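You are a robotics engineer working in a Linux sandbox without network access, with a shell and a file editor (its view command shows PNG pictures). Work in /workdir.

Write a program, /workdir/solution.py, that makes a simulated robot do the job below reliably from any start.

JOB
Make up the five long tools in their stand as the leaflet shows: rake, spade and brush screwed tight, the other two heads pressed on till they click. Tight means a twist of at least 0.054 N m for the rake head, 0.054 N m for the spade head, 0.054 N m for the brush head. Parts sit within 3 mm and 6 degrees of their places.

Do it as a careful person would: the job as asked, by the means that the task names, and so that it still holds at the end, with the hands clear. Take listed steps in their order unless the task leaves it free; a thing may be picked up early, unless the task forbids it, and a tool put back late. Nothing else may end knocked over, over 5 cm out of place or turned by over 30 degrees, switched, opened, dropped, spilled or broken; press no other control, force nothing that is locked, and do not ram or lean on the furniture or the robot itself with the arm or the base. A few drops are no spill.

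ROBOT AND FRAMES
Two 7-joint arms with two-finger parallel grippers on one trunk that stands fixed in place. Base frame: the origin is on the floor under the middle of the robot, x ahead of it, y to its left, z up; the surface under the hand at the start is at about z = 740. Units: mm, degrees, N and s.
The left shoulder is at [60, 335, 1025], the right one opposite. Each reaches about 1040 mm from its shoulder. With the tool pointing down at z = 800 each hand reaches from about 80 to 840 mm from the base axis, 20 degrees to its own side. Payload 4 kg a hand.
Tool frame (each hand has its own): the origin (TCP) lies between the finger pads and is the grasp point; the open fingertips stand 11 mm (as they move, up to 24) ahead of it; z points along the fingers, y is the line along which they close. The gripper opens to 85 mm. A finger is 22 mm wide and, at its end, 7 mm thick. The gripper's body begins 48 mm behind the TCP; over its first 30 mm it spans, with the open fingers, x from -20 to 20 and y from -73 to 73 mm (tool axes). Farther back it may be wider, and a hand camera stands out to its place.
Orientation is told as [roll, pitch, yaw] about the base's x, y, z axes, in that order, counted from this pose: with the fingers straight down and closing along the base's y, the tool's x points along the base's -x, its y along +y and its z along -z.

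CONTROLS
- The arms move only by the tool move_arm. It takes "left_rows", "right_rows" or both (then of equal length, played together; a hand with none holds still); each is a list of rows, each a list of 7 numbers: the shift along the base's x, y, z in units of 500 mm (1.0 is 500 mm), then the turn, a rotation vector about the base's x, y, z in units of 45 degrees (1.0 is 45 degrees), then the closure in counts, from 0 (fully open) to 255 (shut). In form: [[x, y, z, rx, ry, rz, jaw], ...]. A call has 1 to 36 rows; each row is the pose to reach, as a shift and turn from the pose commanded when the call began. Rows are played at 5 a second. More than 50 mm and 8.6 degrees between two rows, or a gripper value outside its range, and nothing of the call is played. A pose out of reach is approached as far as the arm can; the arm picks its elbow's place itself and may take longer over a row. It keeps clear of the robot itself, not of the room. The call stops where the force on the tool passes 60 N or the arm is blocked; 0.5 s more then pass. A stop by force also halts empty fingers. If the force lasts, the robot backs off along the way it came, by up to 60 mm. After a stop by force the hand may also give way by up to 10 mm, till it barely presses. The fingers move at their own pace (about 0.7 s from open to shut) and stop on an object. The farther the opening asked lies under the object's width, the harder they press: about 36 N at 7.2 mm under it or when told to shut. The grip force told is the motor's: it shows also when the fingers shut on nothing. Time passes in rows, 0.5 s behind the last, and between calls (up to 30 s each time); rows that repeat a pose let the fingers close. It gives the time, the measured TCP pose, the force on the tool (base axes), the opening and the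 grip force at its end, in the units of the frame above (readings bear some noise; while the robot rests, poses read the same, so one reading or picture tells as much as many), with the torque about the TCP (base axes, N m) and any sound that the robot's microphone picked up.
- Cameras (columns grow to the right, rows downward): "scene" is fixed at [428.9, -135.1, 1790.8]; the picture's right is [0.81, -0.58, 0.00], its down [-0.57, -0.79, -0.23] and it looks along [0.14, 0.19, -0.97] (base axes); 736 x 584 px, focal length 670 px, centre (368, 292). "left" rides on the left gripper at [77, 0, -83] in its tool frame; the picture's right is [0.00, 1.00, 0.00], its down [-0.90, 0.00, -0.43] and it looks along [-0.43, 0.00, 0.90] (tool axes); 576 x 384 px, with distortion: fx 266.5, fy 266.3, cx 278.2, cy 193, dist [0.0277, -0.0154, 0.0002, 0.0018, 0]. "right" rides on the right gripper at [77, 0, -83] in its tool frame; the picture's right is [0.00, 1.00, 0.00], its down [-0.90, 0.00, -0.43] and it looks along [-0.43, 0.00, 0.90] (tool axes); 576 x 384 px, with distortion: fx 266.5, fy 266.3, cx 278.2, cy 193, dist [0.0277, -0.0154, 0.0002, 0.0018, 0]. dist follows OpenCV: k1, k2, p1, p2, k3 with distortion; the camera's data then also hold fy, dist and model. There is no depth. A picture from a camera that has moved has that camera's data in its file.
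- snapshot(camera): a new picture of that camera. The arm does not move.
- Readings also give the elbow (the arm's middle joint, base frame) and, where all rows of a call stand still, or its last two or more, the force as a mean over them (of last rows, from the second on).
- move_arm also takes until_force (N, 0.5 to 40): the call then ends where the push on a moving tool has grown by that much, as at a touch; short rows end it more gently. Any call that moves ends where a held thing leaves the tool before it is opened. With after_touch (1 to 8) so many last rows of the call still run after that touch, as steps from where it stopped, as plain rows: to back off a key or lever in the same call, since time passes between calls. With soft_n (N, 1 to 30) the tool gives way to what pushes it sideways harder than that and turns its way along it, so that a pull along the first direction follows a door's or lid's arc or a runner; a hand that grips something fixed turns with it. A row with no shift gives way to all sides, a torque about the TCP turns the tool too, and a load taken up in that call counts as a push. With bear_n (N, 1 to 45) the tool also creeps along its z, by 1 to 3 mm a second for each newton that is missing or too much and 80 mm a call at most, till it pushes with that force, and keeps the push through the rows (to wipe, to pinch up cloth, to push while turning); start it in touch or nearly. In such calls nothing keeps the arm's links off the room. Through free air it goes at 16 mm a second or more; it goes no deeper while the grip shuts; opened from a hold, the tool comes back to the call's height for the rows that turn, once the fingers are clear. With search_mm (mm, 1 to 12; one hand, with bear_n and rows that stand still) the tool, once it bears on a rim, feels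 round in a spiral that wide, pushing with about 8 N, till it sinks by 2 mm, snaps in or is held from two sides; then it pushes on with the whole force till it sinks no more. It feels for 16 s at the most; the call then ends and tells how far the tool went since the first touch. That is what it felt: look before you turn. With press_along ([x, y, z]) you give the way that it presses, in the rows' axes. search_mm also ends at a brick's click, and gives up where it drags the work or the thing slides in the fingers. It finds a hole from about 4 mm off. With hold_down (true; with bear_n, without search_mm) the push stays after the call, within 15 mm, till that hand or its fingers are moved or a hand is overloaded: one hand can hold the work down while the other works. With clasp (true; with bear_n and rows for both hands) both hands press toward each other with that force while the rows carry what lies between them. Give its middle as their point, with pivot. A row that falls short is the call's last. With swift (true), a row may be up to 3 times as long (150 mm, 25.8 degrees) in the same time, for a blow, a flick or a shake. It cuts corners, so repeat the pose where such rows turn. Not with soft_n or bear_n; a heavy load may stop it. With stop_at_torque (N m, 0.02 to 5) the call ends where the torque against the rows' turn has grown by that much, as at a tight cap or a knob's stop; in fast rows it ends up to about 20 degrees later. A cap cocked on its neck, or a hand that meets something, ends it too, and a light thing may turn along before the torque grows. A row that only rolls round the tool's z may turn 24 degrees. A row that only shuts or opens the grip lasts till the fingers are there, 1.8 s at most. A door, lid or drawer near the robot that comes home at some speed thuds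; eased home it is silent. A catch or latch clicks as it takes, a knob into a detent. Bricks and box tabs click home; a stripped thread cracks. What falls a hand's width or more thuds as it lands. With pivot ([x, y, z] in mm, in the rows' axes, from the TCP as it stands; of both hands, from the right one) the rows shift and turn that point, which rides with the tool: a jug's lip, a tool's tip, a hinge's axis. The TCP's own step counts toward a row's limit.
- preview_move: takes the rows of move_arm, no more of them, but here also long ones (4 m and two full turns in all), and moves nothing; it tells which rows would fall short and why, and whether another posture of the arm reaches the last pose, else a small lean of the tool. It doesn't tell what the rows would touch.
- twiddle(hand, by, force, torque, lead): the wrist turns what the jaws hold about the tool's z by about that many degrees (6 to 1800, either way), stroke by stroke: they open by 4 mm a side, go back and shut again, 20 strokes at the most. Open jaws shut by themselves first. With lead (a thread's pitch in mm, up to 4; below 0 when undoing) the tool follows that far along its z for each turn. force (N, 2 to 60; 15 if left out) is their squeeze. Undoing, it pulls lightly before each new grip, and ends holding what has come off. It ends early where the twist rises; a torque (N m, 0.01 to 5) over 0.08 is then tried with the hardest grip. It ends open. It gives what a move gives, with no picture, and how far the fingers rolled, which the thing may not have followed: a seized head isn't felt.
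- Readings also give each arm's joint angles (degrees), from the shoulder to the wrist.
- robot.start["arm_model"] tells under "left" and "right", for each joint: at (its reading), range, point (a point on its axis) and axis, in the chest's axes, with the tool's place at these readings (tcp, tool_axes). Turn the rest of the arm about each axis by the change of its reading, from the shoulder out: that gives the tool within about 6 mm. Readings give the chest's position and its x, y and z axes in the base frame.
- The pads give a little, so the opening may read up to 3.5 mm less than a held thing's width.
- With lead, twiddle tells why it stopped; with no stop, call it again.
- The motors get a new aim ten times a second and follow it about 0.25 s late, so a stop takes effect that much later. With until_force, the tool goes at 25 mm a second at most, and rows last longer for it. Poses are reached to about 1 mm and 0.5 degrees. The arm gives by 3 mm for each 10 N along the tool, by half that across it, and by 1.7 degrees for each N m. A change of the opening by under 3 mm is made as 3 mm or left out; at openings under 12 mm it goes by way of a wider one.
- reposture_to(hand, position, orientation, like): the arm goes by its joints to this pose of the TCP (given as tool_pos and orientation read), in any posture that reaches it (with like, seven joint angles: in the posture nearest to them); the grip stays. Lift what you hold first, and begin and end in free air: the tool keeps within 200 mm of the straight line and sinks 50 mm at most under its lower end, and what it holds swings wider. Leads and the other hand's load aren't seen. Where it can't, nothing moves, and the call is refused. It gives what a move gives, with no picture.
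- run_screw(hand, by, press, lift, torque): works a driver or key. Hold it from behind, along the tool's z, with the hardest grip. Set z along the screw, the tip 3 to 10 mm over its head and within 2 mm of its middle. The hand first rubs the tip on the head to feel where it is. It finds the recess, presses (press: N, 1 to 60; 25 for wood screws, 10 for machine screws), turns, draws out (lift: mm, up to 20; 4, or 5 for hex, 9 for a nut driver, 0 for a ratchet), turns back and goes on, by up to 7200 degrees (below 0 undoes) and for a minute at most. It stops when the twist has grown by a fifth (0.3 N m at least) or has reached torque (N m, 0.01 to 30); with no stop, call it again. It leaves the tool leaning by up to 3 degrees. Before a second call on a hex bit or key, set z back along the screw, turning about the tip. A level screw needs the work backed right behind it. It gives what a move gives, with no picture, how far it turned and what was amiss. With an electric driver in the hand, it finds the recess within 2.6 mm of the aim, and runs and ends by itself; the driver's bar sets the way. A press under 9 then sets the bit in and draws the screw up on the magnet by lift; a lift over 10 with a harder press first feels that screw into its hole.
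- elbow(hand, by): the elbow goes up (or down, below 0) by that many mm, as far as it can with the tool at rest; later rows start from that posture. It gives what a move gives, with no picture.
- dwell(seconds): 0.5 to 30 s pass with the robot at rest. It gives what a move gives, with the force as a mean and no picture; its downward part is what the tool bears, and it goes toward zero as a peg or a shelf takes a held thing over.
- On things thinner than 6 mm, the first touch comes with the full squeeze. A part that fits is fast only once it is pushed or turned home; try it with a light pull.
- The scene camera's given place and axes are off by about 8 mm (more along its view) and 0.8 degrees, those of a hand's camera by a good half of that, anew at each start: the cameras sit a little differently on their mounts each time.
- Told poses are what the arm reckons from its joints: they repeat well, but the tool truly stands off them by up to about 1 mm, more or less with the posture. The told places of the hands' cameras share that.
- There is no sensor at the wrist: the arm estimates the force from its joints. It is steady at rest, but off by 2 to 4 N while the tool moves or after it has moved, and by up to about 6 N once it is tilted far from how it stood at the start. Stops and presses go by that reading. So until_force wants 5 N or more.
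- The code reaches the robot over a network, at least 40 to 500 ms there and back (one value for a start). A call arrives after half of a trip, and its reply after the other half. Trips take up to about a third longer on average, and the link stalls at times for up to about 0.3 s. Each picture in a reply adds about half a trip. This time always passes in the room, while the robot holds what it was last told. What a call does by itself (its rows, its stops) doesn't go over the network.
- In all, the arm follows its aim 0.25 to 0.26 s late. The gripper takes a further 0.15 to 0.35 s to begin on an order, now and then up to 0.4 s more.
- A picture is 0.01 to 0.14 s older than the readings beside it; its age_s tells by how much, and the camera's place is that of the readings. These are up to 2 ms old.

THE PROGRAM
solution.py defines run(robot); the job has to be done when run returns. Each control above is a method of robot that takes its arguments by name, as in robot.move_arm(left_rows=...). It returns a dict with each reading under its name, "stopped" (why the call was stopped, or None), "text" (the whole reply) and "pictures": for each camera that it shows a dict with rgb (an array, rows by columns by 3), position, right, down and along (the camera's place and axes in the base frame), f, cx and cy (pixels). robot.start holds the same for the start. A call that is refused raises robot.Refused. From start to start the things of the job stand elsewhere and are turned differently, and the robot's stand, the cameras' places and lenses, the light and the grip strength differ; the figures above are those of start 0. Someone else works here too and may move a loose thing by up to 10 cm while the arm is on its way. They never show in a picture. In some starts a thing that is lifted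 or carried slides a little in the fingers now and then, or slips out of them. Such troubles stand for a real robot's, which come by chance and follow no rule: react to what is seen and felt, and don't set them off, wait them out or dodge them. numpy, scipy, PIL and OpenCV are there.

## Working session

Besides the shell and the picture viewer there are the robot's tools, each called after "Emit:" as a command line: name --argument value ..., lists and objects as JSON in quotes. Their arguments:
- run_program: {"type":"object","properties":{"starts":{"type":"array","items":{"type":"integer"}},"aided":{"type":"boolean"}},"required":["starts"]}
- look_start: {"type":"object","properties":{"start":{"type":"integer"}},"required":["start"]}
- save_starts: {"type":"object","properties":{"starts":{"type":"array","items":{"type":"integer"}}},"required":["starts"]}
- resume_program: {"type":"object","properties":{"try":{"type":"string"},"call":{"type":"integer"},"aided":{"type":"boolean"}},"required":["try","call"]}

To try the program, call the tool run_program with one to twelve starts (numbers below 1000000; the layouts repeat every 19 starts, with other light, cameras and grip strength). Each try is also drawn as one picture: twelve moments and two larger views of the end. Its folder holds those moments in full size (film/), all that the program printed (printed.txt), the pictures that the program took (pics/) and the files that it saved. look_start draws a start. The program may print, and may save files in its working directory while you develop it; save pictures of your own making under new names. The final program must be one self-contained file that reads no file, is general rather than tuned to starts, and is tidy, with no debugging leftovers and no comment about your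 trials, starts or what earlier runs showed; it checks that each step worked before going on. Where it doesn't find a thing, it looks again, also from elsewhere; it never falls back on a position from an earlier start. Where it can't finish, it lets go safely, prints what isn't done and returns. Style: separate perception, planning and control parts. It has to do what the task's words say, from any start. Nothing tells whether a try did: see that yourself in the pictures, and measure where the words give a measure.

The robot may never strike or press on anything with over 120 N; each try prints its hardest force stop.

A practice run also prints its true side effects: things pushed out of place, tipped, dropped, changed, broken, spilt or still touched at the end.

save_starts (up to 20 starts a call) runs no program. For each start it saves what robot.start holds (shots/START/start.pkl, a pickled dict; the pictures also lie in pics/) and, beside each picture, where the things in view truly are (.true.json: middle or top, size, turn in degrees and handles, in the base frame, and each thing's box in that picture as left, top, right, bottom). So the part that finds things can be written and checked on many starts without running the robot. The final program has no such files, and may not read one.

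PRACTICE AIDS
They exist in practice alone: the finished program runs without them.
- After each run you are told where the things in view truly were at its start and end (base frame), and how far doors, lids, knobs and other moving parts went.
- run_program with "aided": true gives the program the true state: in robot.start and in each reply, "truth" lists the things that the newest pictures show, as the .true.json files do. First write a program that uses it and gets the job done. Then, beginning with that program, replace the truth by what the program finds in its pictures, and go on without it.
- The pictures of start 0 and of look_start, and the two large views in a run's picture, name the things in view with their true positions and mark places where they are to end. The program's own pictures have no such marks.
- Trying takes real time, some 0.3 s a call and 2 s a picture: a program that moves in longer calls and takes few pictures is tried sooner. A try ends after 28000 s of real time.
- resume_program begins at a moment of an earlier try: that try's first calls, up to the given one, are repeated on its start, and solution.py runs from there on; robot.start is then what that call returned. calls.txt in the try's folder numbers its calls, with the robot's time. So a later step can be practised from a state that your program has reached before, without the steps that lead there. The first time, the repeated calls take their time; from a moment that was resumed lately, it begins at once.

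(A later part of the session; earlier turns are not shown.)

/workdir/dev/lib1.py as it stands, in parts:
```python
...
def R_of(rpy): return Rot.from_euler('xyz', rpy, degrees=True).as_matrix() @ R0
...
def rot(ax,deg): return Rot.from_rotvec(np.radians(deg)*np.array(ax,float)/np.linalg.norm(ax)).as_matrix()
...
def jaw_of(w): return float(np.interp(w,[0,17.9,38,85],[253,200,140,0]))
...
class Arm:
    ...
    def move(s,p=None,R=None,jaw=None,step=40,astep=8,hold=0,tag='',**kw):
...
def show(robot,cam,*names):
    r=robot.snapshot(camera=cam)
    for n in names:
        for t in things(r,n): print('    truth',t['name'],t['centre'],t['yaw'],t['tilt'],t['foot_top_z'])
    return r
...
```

View /workdir/dev/a.png

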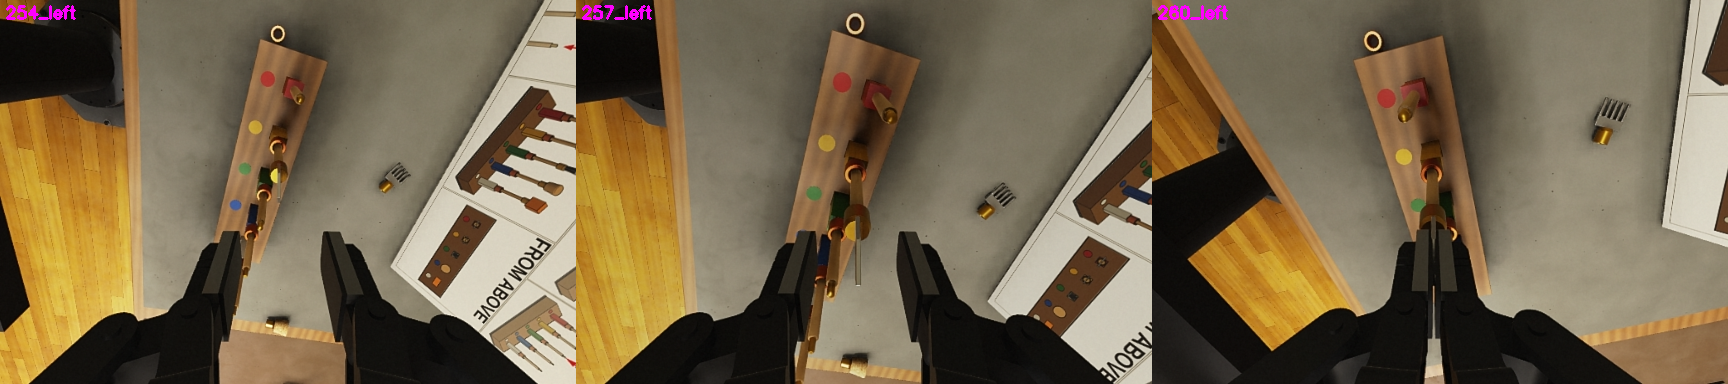

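```bash
cd /workdir; ls; ls dev runs; cat dev/lib1.py; echo ------; sed -n '/^def run/,$p' solution.py
```

```text
dev
pics
runs
shots
solution.py
start0
dev:
a.png
b.png
c.png
cam.py
d0r.npy
g.py
kin.py
lib0.py
lib1.py
m0.png
m1.png
m2.png
m3.png
m4.png
mont.py
montage.py
t1.py
t2.py
t3.py
tab.py

runs:
002_start13
003_start0
004_start0
005_start0
006_start0
007_start0
008_start0
009_start0
010_start0
import numpy as np, cv2, pickle
from scipy.spatial.transform import Rotation as Rot
R0 = np.diag([-1.0, 1.0, -1.0])
def R_of(rpy): return Rot.from_euler('xyz', rpy, degrees=True).as_matrix() @ R0
def rpy_of(R): return Rot.from_matrix(R @ R0).as_euler('xyz', degrees=True)
def rot(ax,deg): return Rot.from_rotvec(np.radians(deg)*np.array(ax,float)/np.linalg.norm(ax)).as_matrix()
Z=np.array([0,0,1.])
def jaw_of(w): return float(np.interp(w,[0,17.9,38,85],[253,200,140,0]))
def brief(r,side):
    extra=[l for l in r['text'].split('\n') if not l.startswith(('time_s','left_','right_','chest','left joints','right joints','hardest','stops so'))]
    return '%s p=%s o=%s F=%s T=%s w=%s g=%s q=%s %s'%(r['time_s'],r[side+'_tool_pos'],r[side+'_orientation'],r[side+'_wrist_force'],r[side+'_torque'],r[side+'_gripper_width'],r[side+'_grasp_force'],np.round(r[side+'_joint angles']).astype(int).tolist(),extra or '')
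class Arm:
    def __init__(s, robot, side):
        s.robot=robot; s.side=side; s.jaw=0; s.sync(robot.start); s.verbose=True
    def sync(s,r):
        s.r=r; s.p=np.array(r[s.side+'_tool_pos'],float); s.R=R_of(r[s.side+'_orientation'])
    def meas(s): return np.array(s.r[s.side+'_tool_pos'],float),R_of(s.r[s.side+'_orientation'])
    def rows(s,p,R,jaw,step=40,astep=8):
        d=np.array(p,float)-s.p; rv=Rot.from_matrix(R@s.R.T).as_rotvec(degrees=True)
        n=max(1,int(np.ceil(max(np.linalg.norm(d)/step,np.linalg.norm(rv)/astep))))
        return [list(d*k/n/500)+list(rv*k/n/45)+[jaw] for k in range(1,n+1)]
    def move(s,p=None,R=None,jaw=None,step=40,astep=8,hold=0,tag='',**kw):
        p=s.p if p is None else np.array(p,float); R=s.R if R is None else R
        if jaw is not None: s.jaw=jaw
        rows=s.rows(p,R,s.jaw,step,astep); rows+= [rows[-1]]*hold
        r=s.robot.move_arm(**{s.side+'_rows':rows},**kw)
        s.r=r
        if s.verbose: print(tag,np.round(p,1),brief(r,s.side))
        if r['stopped'] or kw or np.linalg.norm(s.meas()[0]-p)>5: s.sync(r)
        else: s.p=p; s.R=R
        return r
    def fine(s,p,R,n=2):
        for i in range(n):
            pm,Rm=s.meas()
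            s.move(s.p+p-pm,R@Rm.T@s.R,hold=1,tag=' fine')
    def repost(s,p,R,like=None):
        kw={} if like is None else {'like':list(map(float,like))}
        r=s.robot.reposture_to(hand=s.side,position=list(map(float,p)),orientation=list(map(float,rpy_of(R))),**kw)
        s.sync(r); print('repost',brief(r,s.side)); return r
    def call(s,name,**kw):
        r=getattr(s.robot,name)(hand=s.side,**kw); s.sync(r); print(name,brief(r,s.side)); return r
def things(r,name): return [t for t in r['truth'] if t['name'].startswith(name)]
def show(robot,cam,*names):
    r=robot.snapshot(camera=cam)
    for n in names:
        for t in things(r,n): print('    truth',t['name'],t['centre'],t['yaw'],t['tilt'],t['foot_top_z'])
    return r
def dirv(deg): return np.array([np.cos(np.radians(deg)),np.sin(np.radians(deg)),0])
------
def run(robot):
    L=Arm(robot,'left'); A=Arm(robot,'right'); A.jaw=jaw_of(30); L.jaw=0
    L.repost([480,250,1050],R_of([0,0,180]),like=[20,25,10,90,0,70,0])
    A.move([540,-100,930]); A.repost([500,-300,1000],R_of([0,0,-90]),like=[0,30,-20,80,10,70,40])
    # closing direction across the blade: blade lies along 101 deg; closing along 11 deg -> yaw 281
    yaw=281
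    L.move([618,41,1030],R_of([0,0,yaw]),jaw=jaw_of(36))
    show(robot,'left','spade')
    L.move([618,41,955],step=15); L.fine(np.array([618,41,955]),R_of([0,0,yaw]),1)
    show(robot,'left','spade')
    for s in range(4):
        L.move(jaw=255)
        for k in range(6):
            L.move(R=rot(Z,-30)@L.R,astep=10,hold=2); 
            show(robot,'left','spade')
        L.move(jaw=jaw_of(36))
        L.move(R=rot(Z,90)@L.R,astep=22);L.move(R=rot(Z,90)@L.R,astep=22)
```

```bash
cd /workdir; cat dev/cam.py dev/kin.py dev/t2.py dev/mont.py; tail -30 runs/010_start0/printed.txt; tail -5 runs/010_start0/calls.txt
```

```text
import numpy as np, cv2, pickle
from scipy.spatial.transform import Rotation as Rot
from scipy.optimize import least_squares
R0=np.diag([-1.,1,-1])
def R_of(rpy): return Rot.from_euler('xyz', rpy, degrees=True).as_matrix() @ R0
class Cam:
    def __init__(s,p,d=np.zeros(6)):
        s.p=p; s.rgb=p['rgb']
        R=np.array([p['right'],p['down'],p['along']]).T
        u,_,vt=np.linalg.svd(R);R=u@vt
        s.o=np.array(p['position'])+R@d[:3]; s.R=R@Rot.from_rotvec(np.radians(d[3:6])).as_matrix()
        s.fx=p['f'];s.fy=p.get('fy',p['f']);s.cx=p['cx'];s.cy=p['cy'];s.k=np.array(p.get('dist',np.zeros(5)))
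        if len(d)>6: s.cx+=d[6];s.cy+=d[7];s.fx*=1+d[8]/100;s.fy*=1+d[8]/100
    def proj(s,P):
        q=(np.asarray(P,float)-s.o)@s.R; x=q[...,0]/q[...,2];y=q[...,1]/q[...,2]
        r2=x*x+y*y;k=s.k;g=1+k[0]*r2+k[1]*r2*r2+k[4]*r2**3
        return np.stack([s.fx*(x*g+2*k[2]*x*y+k[3]*(r2+2*x*x))+s.cx,s.fy*(y*g+k[2]*(r2+2*y*y)+2*k[3]*x*y)+s.cy],-1)
    def ray(s,uv):
        K=np.array([[s.fx,0,s.cx],[0,s.fy,s.cy],[0,0,1]])
        n=cv2.undistortPoints(np.array(uv,float).reshape(-1,1,2),K,s.k).reshape(-1,2)
        return (np.c_[n,np.ones(len(n))]@s.R.T).reshape(np.shape(uv)[:-1]+(3,))
    def hit(s,uv,z):
        r=s.ray(uv);return s.o+r*((z-s.o[2])/r[...,2])[...,None]
    def patch(s,c,ex,ey,w,h,res):
        a=(np.arange(int(w/res)+1)*res-w/2);b=(np.arange(int(h/res)+1)*res-h/2)
        P=np.array(c,float)+a[None,:,None]*np.array(ex)+b[:,None,None]*np.array(ey)
        uv=s.proj(P).astype(np.float32)
        return cv2.remap(s.rgb,uv[...,0],uv[...,1],cv2.INTER_CUBIC)
def wr(name,im): cv2.imwrite(name,cv2.cvtColor(im,cv2.COLOR_RGB2BGR))
import numpy as np, pickle
from scipy.spatial.transform import Rotation as Rot
R0=np.diag([-1.,1,-1])
def R_of(rpy): return Rot.from_euler('xyz', rpy, degrees=True).as_matrix() @ R0
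class Kin:
    def __init__(s,start,side):
        m=start['arm_model'][side]; s.at=np.array(m['at']); s.rng=np.array(m['range']); c=np.array(start['chest position'])
        s.pt=np.array(m['point'])+c; s.ax=np.array(m['axis']); s.ax/=np.linalg.norm(s.ax,axis=1)[:,None]
        s.tcp=np.array(m['tcp'])+c; s.Rt=np.array(m['tool_axes']).T
    def fk(s,q):
        R=np.eye(3);t=np.zeros(3);P=[];A=[]
        for i in range(7):
            P.append(R@s.pt[i]+t);A.append(R@s.ax[i])
            Ri=Rot.from_rotvec(s.ax[i]*np.radians(q[i]-s.at[i])).as_matrix()
            t=t+R@(s.pt[i]-Ri@s.pt[i]);R=R@Ri
        return R@s.tcp+t,R@s.Rt,np.array(P),np.array(A)
if __name__=='__main__':
    st=pickle.load(open('/workdir/shots/0/start.pkl','rb'))
    for side in ('left','right'):
        k=Kin(st,side)
        p,R,P,A=k.fk(np.zeros(7)); print(side,p.round(1),R.round(2),P.round(1),A.round(2),sep='\n')
    k=Kin(st,'right')
    for q in ([24.7, 66.4, -38.7, 21.4, 53.9, 73.1, 140.1],[-12.8, 70.8, -37.5, 55.2, 30.9, 87.5, 161.0]):
        print(k.fk(q)[0])
    for s in range(19):
        st=pickle.load(open(f'/workdir/shots/{s}/start.pkl','rb'))
        k=Kin(st,'left');p,R,P,A=k.fk(np.zeros(7));print(s,p.round(1),P[1].round(1))
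import sys;sys.path.insert(0,'/workdir/dev')
from cam import *
from scipy import ndimage as ni
LOG=pickle.load(open('/workdir/runs/005_start0/log.pkl','rb'))
print(LOG[1][2].keys())
views=[r['pictures'][c] for t,c,r in LOG if t=='cal']
def frame(x):
    a=np.radians(x[2]);return np.array([x[0],x[1],x[3]]),np.array([np.cos(a),np.sin(a),0]),np.array([-np.sin(a),np.cos(a),0])
# features by contour in the rectified patch
def feats(C,x):
    c,ex,ey=frame(x);res=.25;out=[]
    for k in range(5):
        for kind,yy in (('h',8),('d',-20)):
            ctr=c+ex*(k-2)*55+ey*yy
            uv=C.proj(ctr)
            if not(15<uv[0]<560 and 15<uv[1]<370):continue
            im=C.patch(ctr,ex,ey,27,27,res).astype(float)
            n=im.shape[0]
            ring=np.r_[im[0],im[-1],im[:,0],im[:,-1]]
            if np.percentile(ring.sum(1),3)<0.5*np.median(ring.sum(1)):continue
            bg=np.median(ring,0);fg=np.median(im[n//2-10:n//2+10,n//2-10:n//2+10].reshape(-1,3),0)
            d=fg-bg;t=((im-bg)@d)/(d@d)
            m=t>.5;lab,_=ni.label(m);l=lab[n//2,n//2]
            if l==0:continue
            m=ni.binary_fill_holes(lab==l);cy,cx=ni.center_of_mass(m);A=m.sum()*res*res
            if not (180<A<320):continue
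            out.append((k,kind,C.proj(ctr+ex*(cx*res-13.5)+ey*(cy*res-13.5)),A))
    return out
x=np.array([697,-33,-96,782.]);d=np.zeros(6);g=np.array([55,-20,0.])
for it in range(3):
    F=[feats(Cam(v,d),x) for v in views]
    def res(z):
        c,ex,ey=frame(z[:4]);r=[]
        for v,f in zip(views,F):
            C=Cam(v,z[7:])
            for k,kind,uv,A in f:
                r+=list(C.proj(c+ex*(k-2)*z[4]+ey*(8 if kind=='h' else z[5])+[0,0,0 if kind=='h' else z[6]])-uv)
        return np.array(r)
    s=least_squares(res,np.r_[x,g,d],loss='soft_l1',f_scale=.3);x=s.x[:4];g=s.x[4:7];d=s.x[7:]
    print(s.x.round(2),np.std(s.fun),[len(f) for f in F])
i=0
for f in F:
    r=s.fun[i:i+2*len(f)].reshape(-1,2);i+=2*len(f);print(r.mean(0).round(2),r.std(0).round(2))
print('hole',np.sqrt(np.median([A for f in F for k,kind,uv,A in f if kind=='h'])),'dot',2*np.sqrt(np.median([A for f in F for k,kind,uv,A in f if kind=='d'])/np.pi))
np.save('/workdir/dev/d0r.npy',d)
s2=least_squares(res,np.r_[s.x,0,0,0],loss='soft_l1',f_scale=.3);print(s2.x.round(2),np.std(s2.fun))
import sys,cv2,numpy as np
# usage: mont.py out cols scale files...
out=sys.argv[1];cols=int(sys.argv[2]);sc=float(sys.argv[3]);fs=sys.argv[4:]
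ims=[]
for f in fs:
    im=cv2.imread(f)
    im=cv2.resize(im,None,fx=sc,fy=sc,interpolation=cv2.INTER_CUBIC if sc>1 else cv2.INTER_AREA)
    cv2.putText(im,f.split('/')[-1][:-4],(5,18),0,0.55,(255,0,255),2)
    ims.append(im)
H=max(i.shape[0] for i in ims);W=max(i.shape[1] for i in ims)
rows=(len(ims)+cols-1)//cols
M=np.zeros((rows*H,cols*W,3),np.uint8)
for k,i in enumerate(ims): M[k//cols*H:k//cols*H+i.shape[0],k%cols*W:k%cols*W+i.shape[1]]=i
cv2.imwrite(out,M)
    truth spade head [617.0, 41.0, 928.0] 71.0 0 [902.0, 954.0]
 [617.7  40.8 955.1] 396.4 p=[617.6, 41.0, 955.0] o=[-0.2, 0.1, -139.0] F=[0.3, -1.6, 0.5] T=[0.39, 0.02, -0.02] w=2.1 g=29.9 q=[49, 58, 68, 50, -52, 96, -44] 
    truth spade head [617.0, 41.0, 928.0] 41.0 0 [902.0, 954.0]
 [617.7  40.8 955.1] 398.6 p=[617.9, 40.9, 954.9] o=[-0.1, 0.1, -168.8] F=[1.7, -0.5, 1.7] T=[0.16, 0.19, 0.09] w=2.1 g=29.6 q=[48, 57, 64, 50, -49, 94, -16] 
    truth spade head [617.0, 41.0, 928.0] 11.0 0 [902.0, 954.0]
 [617.7  40.8 955.1] 400.9 p=[617.5, 40.8, 954.9] o=[-0.2, 0.2, 161.0] F=[0.0, -1.3, 1.2] T=[0.23, -0.17, -0.06] w=2.1 g=29.1 q=[47, 56, 59, 50, -45, 92, 13] 
    truth spade head [617.0, 41.0, 928.0] -19.0 0 [902.0, 954.0]
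 [617.7  40.8 955.1] 403.1 p=[617.8, 41.0, 954.8] o=[-0.2, 0.2, 131.1] F=[1.1, -1.4, 0.5] T=[0.24, 0.17, 0.19] w=2.1 g=29.6 q=[46, 54, 55, 50, -42, 90, 42] 
    truth spade head [617.0, 42.0, 928.0] -49.0 0 [902.0, 954.0]
 [617.7  40.8 955.1] 405.4 p=[617.7, 40.5, 954.7] o=[-0.2, 0.2, 101.2] F=[0.5, -0.8, 0.2] T=[0.16, 0.03, 0.16] w=2.1 g=29.1 q=[45, 53, 50, 50, -38, 89, 70] 
    truth spade head [617.0, 41.0, 928.0] -79.0 0 [902.0, 954.0]
 [617.7  40.8 955.1] 407.1 p=[617.7, 40.5, 954.8] o=[-0.2, 0.2, 101.2] F=[0.4, -0.8, 0.0] T=[0.18, 0.01, 0.16] w=36.8 g=0.1 q=[45, 53, 50, 50, -38, 89, 70] 
 [617.7  40.8 955.1] 409.4 p=[617.5, 40.7, 955.3] o=[-0.3, -0.1, -168.8] F=[0.6, -0.9, 0.0] T=[0.25, -0.01, 0.09] w=36.8 g=0.0 q=[48, 58, 66, 49, -50, 95, -16] 
 [617.7  40.8 955.1] 411.7 p=[617.7, 41.4, 954.9] o=[0.1, 0.1, -78.8] F=[0.0, 0.2, 0.6] T=[-0.02, 0.02, 0.08] w=36.8 g=0.1 q=[50, 62, 78, 50, -61, 100, -102] 
 [617.7  40.8 955.1] 413.2 p=[617.3, 40.7, 954.5] o=[0.1, 0.1, -79.0] F=[0.1, 0.1, 0.1] T=[0.1, 0.02, 0.1] w=2.1 g=29.9 q=[50, 62, 78, 50, -61, 100, -102] 
 [617.7  40.8 955.1] 415.1 p=[617.6, 40.9, 955.5] o=[-0.1, 0.0, -109.1] F=[0.8, -0.5, 1.0] T=[0.02, 0.02, 0.17] w=2.1 g=29.4 q=[50, 61, 75, 50, -58, 98, -72] 
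    truth spade head [617.0, 41.0, 929.0] -109.0 0 [903.0, 955.0]
 [617.7  40.8 955.1] 417.4 p=[617.7, 40.7, 955.2] o=[-0.1, 0.1, -139.0] F=[0.1, -0.6, 0.5] T=[0.2, -0.05, 0.2] w=2.1 g=29.1 q=[49, 60, 72, 50, -56, 97, -44] 
    truth spade head [617.0, 41.0, 929.0] -139.0 0 [903.0, 955.0]
 [617.7  40.8 955.1] 419.6 p=[617.1, 41.1, 954.5] o=[-0.1, 0.2, -168.9] F=[0.8, -1.3, 1.1] T=[0.24, -0.04, 0.23] w=2.1 g=29.6 q=[49, 58, 68, 50, -52, 95, -14] 
    truth spade head [617.0, 41.0, 928.0] -169.0 0 [902.0, 954.0]
 [617.7  40.8 955.1] 421.9 p=[617.5, 41.2, 954.8] o=[0.0, 0.2, 161.3] F=[0.6, -1.9, 1.2] T=[0.37, -0.01, 0.09] w=2.1 g=29.2 q=[48, 57, 64, 50, -49, 93, 14] 
    truth spade head [617.0, 41.0, 928.0] 161.0 0 [902.0, 954.0]
 [617.7  40.8 955.1] 424.1 p=[617.5, 40.9, 954.7] o=[0.0, 0.2, 131.0] F=[0.9, -1.4, 0.1] T=[0.29, 0.22, 0.09] w=2.1 g=29.1 q=[47, 56, 59, 50, -45, 92, 43] 
    truth spade head [617.0, 41.0, 928.0] 131.0 0 [902.0, 954.0]
 [617.7  40.8 955.1] 426.3 p=[618.1, 41.1, 954.8] o=[0.0, 0.2, 100.9] F=[0.0, -2.3, 1.0] T=[0.23, -0.05, 0.04] w=2.1 g=29.4 q=[45, 54, 53, 50, -40, 90, 71] 
    truth spade head [618.0, 41.0, 928.0] 101.0 0 [902.0, 954.0]
 [617.7  40.8 955.1] 428.2 p=[618.0, 41.1, 954.7] o=[0.0, 0.2, 101.0] F=[0.4, -1.6, 1.1] T=[0.24, -0.04, 0.05] w=36.8 g=0.1 q=[45, 54, 53, 50, -40, 90, 71] 
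 [617.7  40.8 955.1] 430.4 p=[617.1, 40.6, 954.9] o=[-0.1, 0.0, -168.9] F=[1.1, -0.9, 0.2] T=[0.31, 0.24, 0.19] w=36.8 g=0.2 q=[49, 59, 70, 50, -54, 96, -14] 
 [617.7  40.8 955.1] 432.7 p=[617.1, 40.8, 955.2] o=[0.1, 0.2, -79.0] F=[0.3, -1.0, 1.7] T=[0.34, 0.04, 0.09] w=36.8 g=0.2 q=[51, 63, 82, 50, -64, 101, -101] 
276 426.3 s move_arm
277 426.5 s snapshot
278 428.2 s move_arm
279 430.4 s move_arm
280 432.7 s move_arm
```

```bash
cd /workdir; cat dev/lib1.py > solution.py; cat >> solution.py <<'EOF'
def run(robot):
    L=Arm(robot,'left'); L.jaw=jaw_of(36)
    yaw=281
    for s in range(14):
        L.move([617.7,40.8,954.5],R_of([0,0,yaw]),jaw=255)
        r=L.move(R=rot(Z,-179.9)@L.R,astep=6,stop_at_torque=0.07)
        show(robot,'left','spade')
        if r['stopped']:
            print(r['text']); break
        L.move(jaw=jaw_of(36))
        L.move(R=rot(Z,90)@L.R,astep=22);L.move(R=rot(Z,90)@L.R,astep=22)
EOF
```

```text
(no output)
```

Emit:
resume_program --try "010_start0" --call 280 --aided true

```text
start 0: the program ran to its end; ended at 458 s after 9 calls; force stops 0; side effects: tool head1 is still touched; picture: runs/011_start0/film.png
truly, at the start (base frame, mm): tool stand middle [697.0, -33.0, 761.0], turned -96.0 degrees; red tool handle middle [540.0, -37.0, 748.0], turned -94.0 degrees; ferrule middle [721.0, 176.0, 747.0], turned -27.0 degrees; yellow tool handle middle [529.0, 101.0, 748.0], turned -86.0 degrees; ferrule middle [782.0, 318.0, 747.0], turned -53.0 degrees; green tool handle middle [520.0, -84.0, 748.0], turned -92.0 degrees; ferrule middle [431.0, 9.0, 747.0], turned -123.0 degrees; blue tool handle middle [533.0, 58.0, 748.0], turned -85.0 degrees; ferrule middle [622.0, 143.0, 747.0], turned -64.0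 degrees; white tool handle middle [545.0, 0.0, 748.0], turned -90.0 degrees; ferrule middle [553.0, 227.0, 747.0], turned 42.0 degrees; rake head middle [797.0, -1.0, 745.0], turned 146.0 degrees; spade head middle [652.0, -228.0, 745.0], turned 94.0 degrees; brush head middle [572.0, -188.0, 747.0], turned 147.0 degrees; tamper head middle [689.0, -328.0, 751.0], turned 179.0 degrees; wiper head middle [544.0, -318.0, 748.0], turned 98.0 degrees
truly, at the end (base frame, mm): tool stand middle [604.0, -13.0, 761.0], turned -95.0 degrees; red tool handle middle [622.0, 96.0, 830.0], turned -95.0 degrees; ferrule middle [613.0, -14.0, 837.0], turned 16.0 degrees; yellow tool handle middle [617.0, 41.0, 830.0], turned -97.0 degrees; ferrule middle [607.0, -69.0, 837.0], turned -54.0 degrees; green tool handle middle [612.0, -14.0, 830.0], turned -95.0 degrees; ferrule middle [603.0, -123.0, 837.0], turned -122.0 degrees; blue tool handle middle [607.0, -69.0, 830.0], turned -95.0 degrees; ferrule middle [596.0, 145.0, 747.0], turned -72.0 degrees; white tool handle middle [603.0, -123.0, 830.0], turned -95.0 degrees; ferrule middle [617.0, 41.0, 837.0], turned 45.0 degrees; rake head middle [797.0, -1.0, 745.0], turned 146.0 degrees; spade head middle [617.0, 41.0, 927.0], turned 105.0 degrees; brush head middle [572.0, -188.0, 747.0], turned 147.0 degrees; tamper head middle [689.0, -328.0, 751.0], turned 179.0 degrees; wiper head middle [544.0, -318.0, 748.0], turned 98.0 degrees
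 [617.7  40.8 954.5] 434.6 p=[617.8, 41.2, 954.6] o=[-0.3, 0.2, -79.0] F=[0.8, -1.2, 1.4] T=[0.36, -0.07, 0.18] w=2.1 g=29.9 q=[50, 63, 80, 49, -63, 101, -102] 
 [617.7  40.8 954.5] 441.3 p=[618.1, 41.1, 954.3] o=[-0.2, 0.3, 101.1] F=[0.1, -1.4, 0.3] T=[0.13, 0.01, 0.15] w=2.1 g=29.7 q=[47, 55, 58, 50, -44, 91, 73] 
    truth spade head [618.0, 42.0, 927.0] -79.0 0 [901.0, 953.0]
 [618.1  41.1 954.3] 443.1 p=[618.1, 41.0, 954.3] o=[-0.6, 0.0, 100.7] F=[0.4, -1.3, 1.3] T=[0.28, 0.0, 0.15] w=36.8 g=0.1 q=[47, 55, 58, 51, -44, 91, 73] 
 [618.1  41.1 954.3] 445.5 p=[618.2, 41.2, 954.7] o=[-0.4, 0.1, -169.0] F=[0.5, -1.8, 0.3] T=[0.42, -0.05, 0.18] w=36.8 g=0.1 q=[50, 60, 73, 50, -57, 98, -13] 
 [618.1  41.1 954.3] 447.9 p=[618.2, 41.4, 954.3] o=[-0.5, -0.2, -79.0] F=[-0.4, -1.8, 1.3] T=[0.33, -0.22, 0.16] w=36.8 g=0.0 q=[50, 64, 84, 50, -67, 103, -100] 
 [617.7  40.8 954.5] 449.3 p=[617.8, 41.3, 955.0] o=[-0.4, -0.2, -79.0] F=[-0.5, -1.3, 1.5] T=[0.34, -0.17, 0.13] w=2.1 g=29.3 q=[50, 64, 84, 50, -67, 103, -101] 
 [617.7  40.8 954.5] 457.5 p=[617.6, 40.9, 954.6] o=[-0.1, -0.1, 105.4] F=[-0.1, -1.2, 0.9] T=[0.26, -0.08, 0.19] w=2.1 g=29.3 q=[48, 57, 64, 50, -49, 94, 70] ['stopped in row 30 (left hand): the torque grew by the amount asked; the commanded pose is now the measured one']
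    truth spade head [617.0, 41.0, 927.0] 105.0 0 [901.0, 953.0]
time_s: 457.5
left_tool_pos: [617.6, 40.9, 954.6]
left_orientation: [-0.1, -0.1, 105.4]
left_wrist_force: [-0.1, -1.2, 0.9]
left_torque: [0.26, -0.08, 0.19]
left_gripper_width: 2.1
left_grasp_force: 29.3
left_joint angles: [48.2, 57.3, 64.2, 49.9, -49.3, 93.8, 70.1]
left_elbow: [304.2, 70.0, 1246.9]
right_tool_pos: [499.9, -300.4, 1000.4]
right_orientation: [0.1, -0.2, -90.0]
right_wrist_force: [0.8, 2.8, 0.0]
right_torque: [-0.34, 0.0, 0.01]
right_gripper_width: 30.8
right_grasp_force: 0.1
right_joint angles: [-29.0, 28.5, -50.8, 88.9, 22.9, 73.5, 65.1]
right_elbow: [227.9, -431.8, 1397.0]
left joints allow a turn about the tool's z of: [110.0, -250.0]
chest position: [0.1, 0.0, 1024.8]
chest axes: [[1.0, 0.0, 0.0], [0.0, 1.0, 0.0], [0.0, 0.0, 1.0]]
hardest press of base, trunk or arm so far: 55 N
stops so far: 2
stopped in row 30 (left hand): the torque grew by the amount asked; the commanded pose is now the measured one
```

```bash
cd /workdir; cat dev/lib1.py > solution.py; cat >> solution.py <<'EOF'
def run(robot):
    L=Arm(robot,'left'); L.jaw=255
    r=robot.snapshot(camera='left'); print([t for t in r['truth'] if t['name'].startswith(('spade','yellow'))])
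    for s in range(25):
        r=L.move(R=rot(Z,-4)@L.R,hold=3)
        show(robot,'left','spade','yellow','tool stand')
EOF
```

```text
(no output)
```

Emit:
resume_program --try "011_start0" --call 289 --aided true

```text
start 0: the program ran to its end; ended at 505 s after 51 calls; force stops 0; side effects: tool head1 is still touched; picture: runs/012_start0/film.png
truly, at the start (base frame, mm): tool stand middle [697.0, -33.0, 761.0], turned -96.0 degrees; red tool handle middle [540.0, -37.0, 748.0], turned -94.0 degrees; ferrule middle [721.0, 176.0, 747.0], turned -27.0 degrees; yellow tool handle middle [529.0, 101.0, 748.0], turned -86.0 degrees; ferrule middle [782.0, 318.0, 747.0], turned -53.0 degrees; green tool handle middle [520.0, -84.0, 748.0], turned -92.0 degrees; ferrule middle [431.0, 9.0, 747.0], turned -123.0 degrees; blue tool handle middle [533.0, 58.0, 748.0], turned -85.0 degrees; ferrule middle [622.0, 143.0, 747.0], turned -64.0 degrees; white tool handle middle [545.0, 0.0, 748.0], turned -90.0 degrees; ferrule middle [553.0, 227.0, 747.0], turned 42.0 degrees; rake head middle [797.0, -1.0, 745.0], turned 146.0 degrees; spade head middle [652.0, -228.0, 745.0], turned 94.0 degrees; brush head middle [572.0, -188.0, 747.0], turned 147.0 degrees; tamper head middle [689.0, -328.0, 751.0], turned 179.0 degrees; wiper head middle [544.0, -318.0, 748.0], turned 98.0 degrees
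truly, at the end (base frame, mm): tool stand middle [604.0, -13.0, 761.0], turned -95.0 degrees; red tool handle middle [622.0, 96.0, 830.0], turned -95.0 degrees; ferrule middle [613.0, -14.0, 837.0], turned 16.0 degrees; yellow tool handle middle [617.0, 41.0, 830.0], turned -98.0 degrees; ferrule middle [607.0, -69.0, 837.0], turned -54.0 degrees; green tool handle middle [612.0, -14.0, 830.0], turned -95.0 degrees; ferrule middle [603.0, -123.0, 837.0], turned -122.0 degrees; blue tool handle middle [607.0, -69.0, 830.0], turned -95.0 degrees; ferrule middle [596.0, 145.0, 747.0], turned -72.0 degrees; white tool handle middle [603.0, -123.0, 830.0], turned -95.0 degrees; ferrule middle [617.0, 41.0, 837.0], turned 44.0 degrees; rake head middle [797.0, -1.0, 745.0], turned 146.0 degrees; spade head middle [618.0, 41.0, 927.0], turned 5.0 degrees; brush head middle [572.0, -188.0, 747.0], turned 147.0 degrees; tamper head middle [689.0, -328.0, 751.0], turned 179.0 degrees; wiper head middle [544.0, -318.0, 748.0], turned 98.0 degrees
3.1 p=[617.2, 40.4, 954.6] o=[0.0, -0.2, 29.5] F=[-0.5, -1.2, 0.7] T=[0.27, -0.11, 0.16] w=2.1 g=29.5 q=[46, 54, 52, 50, -39, 90, 142] 
    truth spade head [617.0, 41.0, 927.0] 29.0 0 [901.0, 953.0]
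    truth yellow tool handle [617.0, 41.0, 830.0] -98.0 0 [750.0, 910.0]
    truth tool stand [604.0, -13.0, 761.0] -95.0 0 [740.0, 782.0]
 [617.6  40.7 954.7] 495.0 p=[617.5, 41.0, 954.6] o=[0.0, -0.1, 25.4] F=[0.1, -1.3, 0.7] T=[0.15, -0.04, 0.08] w=2.1 g=29.5 q=[45, 54, 51, 50, -39, 90, 146] 
    truth spade head [618.0, 41.0, 927.0] 25.0 0 [901.0, 953.0]
    truth yellow tool handle [617.0, 41.0, 830.0] -98.0 0 [750.0, 910.0]
    truth tool stand [604.0, -13.0, 761.0] -95.0 0 [740.0, 782.0]
 [617.6  40.7 954.7] 496.8 p=[617.5, 41.0, 954.6] o=[0.0, -0.1, 21.2] F=[0.7, -1.7, 0.6] T=[0.25, 0.03, 0.13] w=2.1 g=29.7 q=[45, 54, 50, 50, -38, 89, 150] 
    truth spade head [618.0, 41.0, 927.0] 21.0 0 [901.0, 953.0]
    truth yellow tool handle [617.0, 41.0, 830.0] -98.0 0 [750.0, 910.0]
    truth tool stand [604.0, -13.0, 761.0] -95.0 0 [740.0, 782.0]
 [617.6  40.7 954.7] 498.7 p=[617.4, 40.8, 954.6] o=[0.0, -0.1, 17.2] F=[-0.1, -2.1, 0.8] T=[0.41, -0.01, 0.17] w=2.1 g=29.7 q=[44, 53, 49, 50, -37, 89, 154] 
    truth spade head [618.0, 41.0, 927.0] 17.0 0 [901.0, 953.0]
    truth yellow tool handle [617.0, 41.0, 830.0] -98.0 0 [750.0, 910.0]
    truth tool stand [604.0, -13.0, 761.0] -95.0 0 [740.0, 782.0]
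 [617.6  40.7 954.7] 500.5 p=[617.3, 40.7, 954.6] o=[0.0, -0.1, 13.3] F=[0.4, -1.7, 0.5] T=[0.35, 0.08, 0.11] w=2.1 g=29.3 q=[44, 53, 48, 50, -36, 89, 157] 
    truth spade head [618.0, 41.0, 927.0] 13.0 0 [901.0, 953.0]
    truth yellow tool handle [617.0, 41.0, 830.0] -98.0 0 [750.0, 910.0]
    truth tool stand [604.0, -13.0, 761.0] -95.0 0 [740.0, 782.0]
 [617.6  40.7 954.7] 502.4 p=[617.4, 40.9, 954.6] o=[0.0, -0.1, 9.3] F=[0.4, -1.6, -0.5] T=[0.38, 0.01, 0.12] w=2.1 g=29.7 q=[44, 53, 49, 50, -37, 89, 161] 
    truth spade head [618.0, 41.0, 927.0] 9.0 0 [901.0, 953.0]
    truth yellow tool handle [617.0, 41.0, 830.0] -98.0 0 [750.0, 910.0]
    truth tool stand [604.0, -13.0, 761.0] -95.0 0 [740.0, 782.0]
 [617.6  40.7 954.7] 504.2 p=[617.4, 40.8, 954.5] o=[0.0, -0.1, 5.4] F=[0.2, -1.5, 0.1] T=[0.29, -0.06, 0.13] w=2.1 g=29.1 q=[44, 53, 48, 50, -36, 89, 165] 
    truth spade head [618.0, 41.0, 927.0] 5.0 0 [901.0, 953.0]
    truth yellow tool handle [617.0, 41.0, 830.0] -98.0 0 [750.0, 910.0]
    truth tool stand [604.0, -13.0, 761.0] -95.0 0 [740.0, 782.0]
```

```bash
cd /workdir; grep -v "truth yellow\|truth tool" runs/012_start0/printed.txt | cut -c1-260 | head -60; ls runs/012_start0
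```

```text
[{'name': 'yellow tool handle', 'centre': [617.0, 41.0, 830.0], 'size': [16.0, 16.0, 160.0], 'yaw': -97.0, 'tilt': 0, 'foot_top_z': [750.0, 910.0]}, {'name': 'spade head', 'centre': [617.0, 41.0, 927.0], 'size': [24.0, 14.0, 52.0], 'yaw': 105.0, 'tilt': 0, 'fo
 [617.6  40.7 954.7] 459.6 p=[617.4, 40.4, 954.7] o=[-0.1, -0.1, 101.3] F=[0.7, -0.9, 0.7] T=[0.17, 0.08, 0.12] w=2.1 g=29.6 q=[48, 57, 63, 50, -49, 94, 74] 
    truth spade head [617.0, 41.0, 927.0] 101.0 0 [901.0, 953.0]
 [617.6  40.7 954.7] 461.5 p=[617.3, 40.3, 954.7] o=[-0.1, -0.2, 97.3] F=[-0.4, -0.3, 1.6] T=[0.02, -0.04, 0.14] w=2.1 g=29.1 q=[48, 57, 63, 50, -48, 93, 78] 
    truth spade head [617.0, 41.0, 927.0] 97.0 0 [901.0, 953.0]
 [617.6  40.7 954.7] 463.4 p=[617.3, 40.3, 954.7] o=[-0.1, -0.2, 93.4] F=[0.3, -2.8, 0.5] T=[0.58, 0.01, 0.12] w=2.1 g=29.6 q=[48, 57, 62, 50, -47, 93, 81] 
    truth spade head [617.0, 41.0, 927.0] 93.0 0 [901.0, 953.0]
 [617.6  40.7 954.7] 465.2 p=[617.5, 40.6, 954.7] o=[-0.1, -0.1, 89.4] F=[0.1, -2.6, 0.4] T=[0.4, -0.1, 0.16] w=2.1 g=29.6 q=[48, 56, 61, 50, -46, 93, 85] 
    truth spade head [617.0, 41.0, 927.0] 89.0 0 [901.0, 953.0]
 [617.6  40.7 954.7] 467.1 p=[617.4, 40.4, 954.7] o=[-0.1, -0.1, 85.4] F=[0.4, -2.0, 0.3] T=[0.32, 0.1, 0.11] w=2.1 g=29.6 q=[47, 56, 60, 50, -46, 92, 89] 
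    truth spade head [617.0, 41.0, 927.0] 85.0 0 [901.0, 953.0]
 [617.6  40.7 954.7] 468.9 p=[617.4, 40.5, 954.7] o=[0.0, -0.1, 81.2] F=[-0.5, 0.2, 0.5] T=[0.16, -0.18, 0.08] w=2.1 g=29.3 q=[48, 56, 61, 50, -46, 93, 93] 
    truth spade head [617.0, 41.0, 927.0] 81.0 0 [901.0, 953.0]
 [617.6  40.7 954.7] 470.8 p=[617.3, 40.4, 954.7] o=[0.0, -0.2, 77.3] F=[0.1, -0.4, 0.1] T=[0.23, 0.02, 0.11] w=2.1 g=29.8 q=[47, 56, 60, 50, -46, 92, 97] 
    truth spade head [617.0, 41.0, 927.0] 77.0 0 [901.0, 953.0]
 [617.6  40.7 954.7] 472.6 p=[617.3, 40.2, 954.7] o=[-0.1, -0.2, 73.3] F=[0.3, -1.0, 1.0] T=[0.24, -0.01, 0.08] w=2.1 g=30.0 q=[47, 56, 59, 50, -45, 92, 100] 
    truth spade head [617.0, 41.0, 927.0] 73.0 0 [901.0, 953.0]
 [617.6  40.7 954.7] 474.5 p=[617.6, 40.5, 954.7] o=[0.0, -0.1, 69.2] F=[0.4, -0.7, 0.6] T=[0.17, 0.02, 0.18] w=2.1 g=29.1 q=[47, 56, 58, 50, -44, 92, 104] 
    truth spade head [618.0, 41.0, 927.0] 69.0 0 [901.0, 953.0]
 [617.6  40.7 954.7] 476.3 p=[617.5, 40.5, 954.7] o=[0.0, -0.1, 65.3] F=[1.4, -0.4, 0.7] T=[0.17, 0.16, 0.2] w=2.1 g=29.4 q=[47, 55, 57, 50, -44, 92, 108] 
    truth spade head [618.0, 41.0, 927.0] 65.0 0 [901.0, 953.0]
 [617.6  40.7 954.7] 478.2 p=[617.5, 40.5, 954.7] o=[0.0, -0.1, 61.5] F=[0.8, -0.5, 1.0] T=[0.11, 0.05, 0.21] w=2.1 g=29.2 q=[46, 55, 56, 50, -43, 91, 112] 
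    truth spade head [617.0, 41.0, 927.0] 61.0 0 [901.0, 953.0]
 [617.6  40.7 954.7] 480.0 p=[617.3, 40.3, 954.6] o=[0.0, -0.2, 57.4] F=[0.6, 0.2, 0.6] T=[0.07, 0.12, 0.17] w=2.1 g=29.6 q=[47, 55, 57, 50, -43, 91, 116] 
    truth spade head [617.0, 41.0, 927.0] 57.0 0 [901.0, 953.0]
 [617.6  40.7 954.7] 481.9 p=[617.3, 40.5, 954.6] o=[0.0, -0.2, 53.4] F=[0.3, -0.3, 0.7] T=[0.07, -0.03, 0.21] w=2.1 g=29.2 q=[46, 55, 56, 50, -43, 91, 120] 
    truth spade head [617.0, 41.0, 927.0] 53.0 0 [901.0, 953.0]
 [617.6  40.7 954.7] 483.7 p=[617.2, 40.4, 954.6] o=[0.0, -0.2, 49.2] F=[0.3, -0.3, 1.0] T=[0.08, -0.08, 0.01] w=2.1 g=29.3 q=[46, 55, 55, 50, -42, 91, 123] 
    truth spade head [617.0, 41.0, 927.0] 49.0 0 [901.0, 953.0]
 [617.6  40.7 954.7] 485.6 p=[617.2, 40.3, 954.6] o=[0.0, -0.2, 45.2] F=[0.7, -0.8, -0.1] T=[0.23, -0.04, 0.19] w=2.1 g=29.7 q=[46, 54, 54, 50, -41, 90, 127] 
    truth spade head [617.0, 41.0, 927.0] 45.0 0 [901.0, 953.0]
 [617.6  40.7 954.7] 487.6 p=[617.3, 40.6, 954.6] o=[0.0, -0.2, 41.2] F=[0.6, -0.7, 0.9] T=[0.13, 0.06, 0.25] w=2.1 g=29.6 q=[46, 54, 53, 50, -40, 90, 131] 
    truth spade head [617.0, 41.0, 927.0] 41.0 0 [901.0, 953.0]
 [617.6  40.7 954.7] 489.4 p=[617.3, 40.4, 954.6] o=[0.0, -0.2, 37.3] F=[-0.1, -1.2, 1.4] T=[0.27, 0.03, 0.1] w=2.1 g=30.1 q=[46, 54, 52, 50, -40, 90, 134] 
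    truth spade head [617.0, 41.0, 927.0] 37.0 0 [901.0, 953.0]
 [617.6  40.7 954.7] 491.3 p=[617.2, 40.5, 954.6] o=[0.0, -0.2, 33.4] F=[0.5, -1.5, 0.5] T=[0.39, 0.12, 0.1] w=2.1 g=29.2 q=[46, 54, 53, 50, -40, 90, 138] 
    truth spade head [617.0, 41.0, 927.0] 33.0 0 [901.0, 953.0]
 [617.6  40.7 954.7] 493.1 p=[617.2, 40.4, 954.6] o=[0.0, -0.2, 29.5] F=[-0.5, -1.2, 0.7] T=[0.27, -0.11, 0.16] w=2.1 g=29.5 q=[46, 54, 52, 50, -39, 90, 142] 
    truth spade head [617.0, 41.0, 927.0] 29.0 0 [901.0, 953.0]
 [617.6  40.7 954.7] 495.0 p=[617.5, 41.0, 954.6] o=[0.0, -0.1, 25.4] F=[0.1, -1.3, 0.7] T=[0.15, -0.04, 0.08] w=2.1 g=29.5 q=[45, 54, 51, 50, -39, 90, 146] 
    truth spade head [618.0, 41.0, 927.0] 25.0 0 [901.0, 953.0]
 [617.6  40.7 954.7] 496.8 p=[617.5, 41.0, 954.6] o=[0.0, -0.1, 21.2] F=[0.7, -1.7, 0.6] T=[0.25, 0.03, 0.13] w=2.1 g=29.7 q=[45, 54, 50, 50, -38, 89, 150] 
    truth spade head [618.0, 41.0, 927.0] 21.0 0 [901.0, 953.0]
 [617.6  40.7 954.7] 498.7 p=[617.4, 40.8, 954.6] o=[0.0, -0.1, 17.2] F=[-0.1, -2.1, 0.8] T=[0.41, -0.01, 0.17] w=2.1 g=29.7 q=[44, 53, 49, 50, -37, 89, 154] 
    truth spade head [618.0, 41.0, 927.0] 17.0 0 [901.0, 953.0]
 [617.6  40.7 954.7] 500.5 p=[617.3, 40.7, 954.6] o=[0.0, -0.1, 13.3] F=[0.4, -1.7, 0.5] T=[0.35, 0.08, 0.11] w=2.1 g=29.3 q=[44, 53, 48, 50, -36, 89, 157] 
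    truth spade head [618.0, 41.0, 927.0] 13.0 0 [901.0, 953.0]
 [617.6  40.7 954.7] 502.4 p=[617.4, 40.9, 954.6] o=[0.0, -0.1, 9.3] F=[0.4, -1.6, -0.5] T=[0.38, 0.01, 0.12] w=2.1 g=29.7 q=[44, 53, 49, 50, -37, 89, 161] 
    truth spade head [618.0, 41.0, 927.0] 9.0 0 [901.0, 953.0]
 [617.6  40.7 954.7] 504.2 p=[617.4, 40.8, 954.5] o=[0.0, -0.1, 5.4] F=[0.2, -1.5, 0.1] T=[0.29, -0.06, 0.13] w=2.1 g=29.1 q=[44, 53, 48, 50, -36, 89, 165] 
    truth spade head [618.0, 41.0, 927.0] 5.0 0 [901.0, 953.0]
calls.txt
film
film.png
pics
printed.txt
solution.py
```

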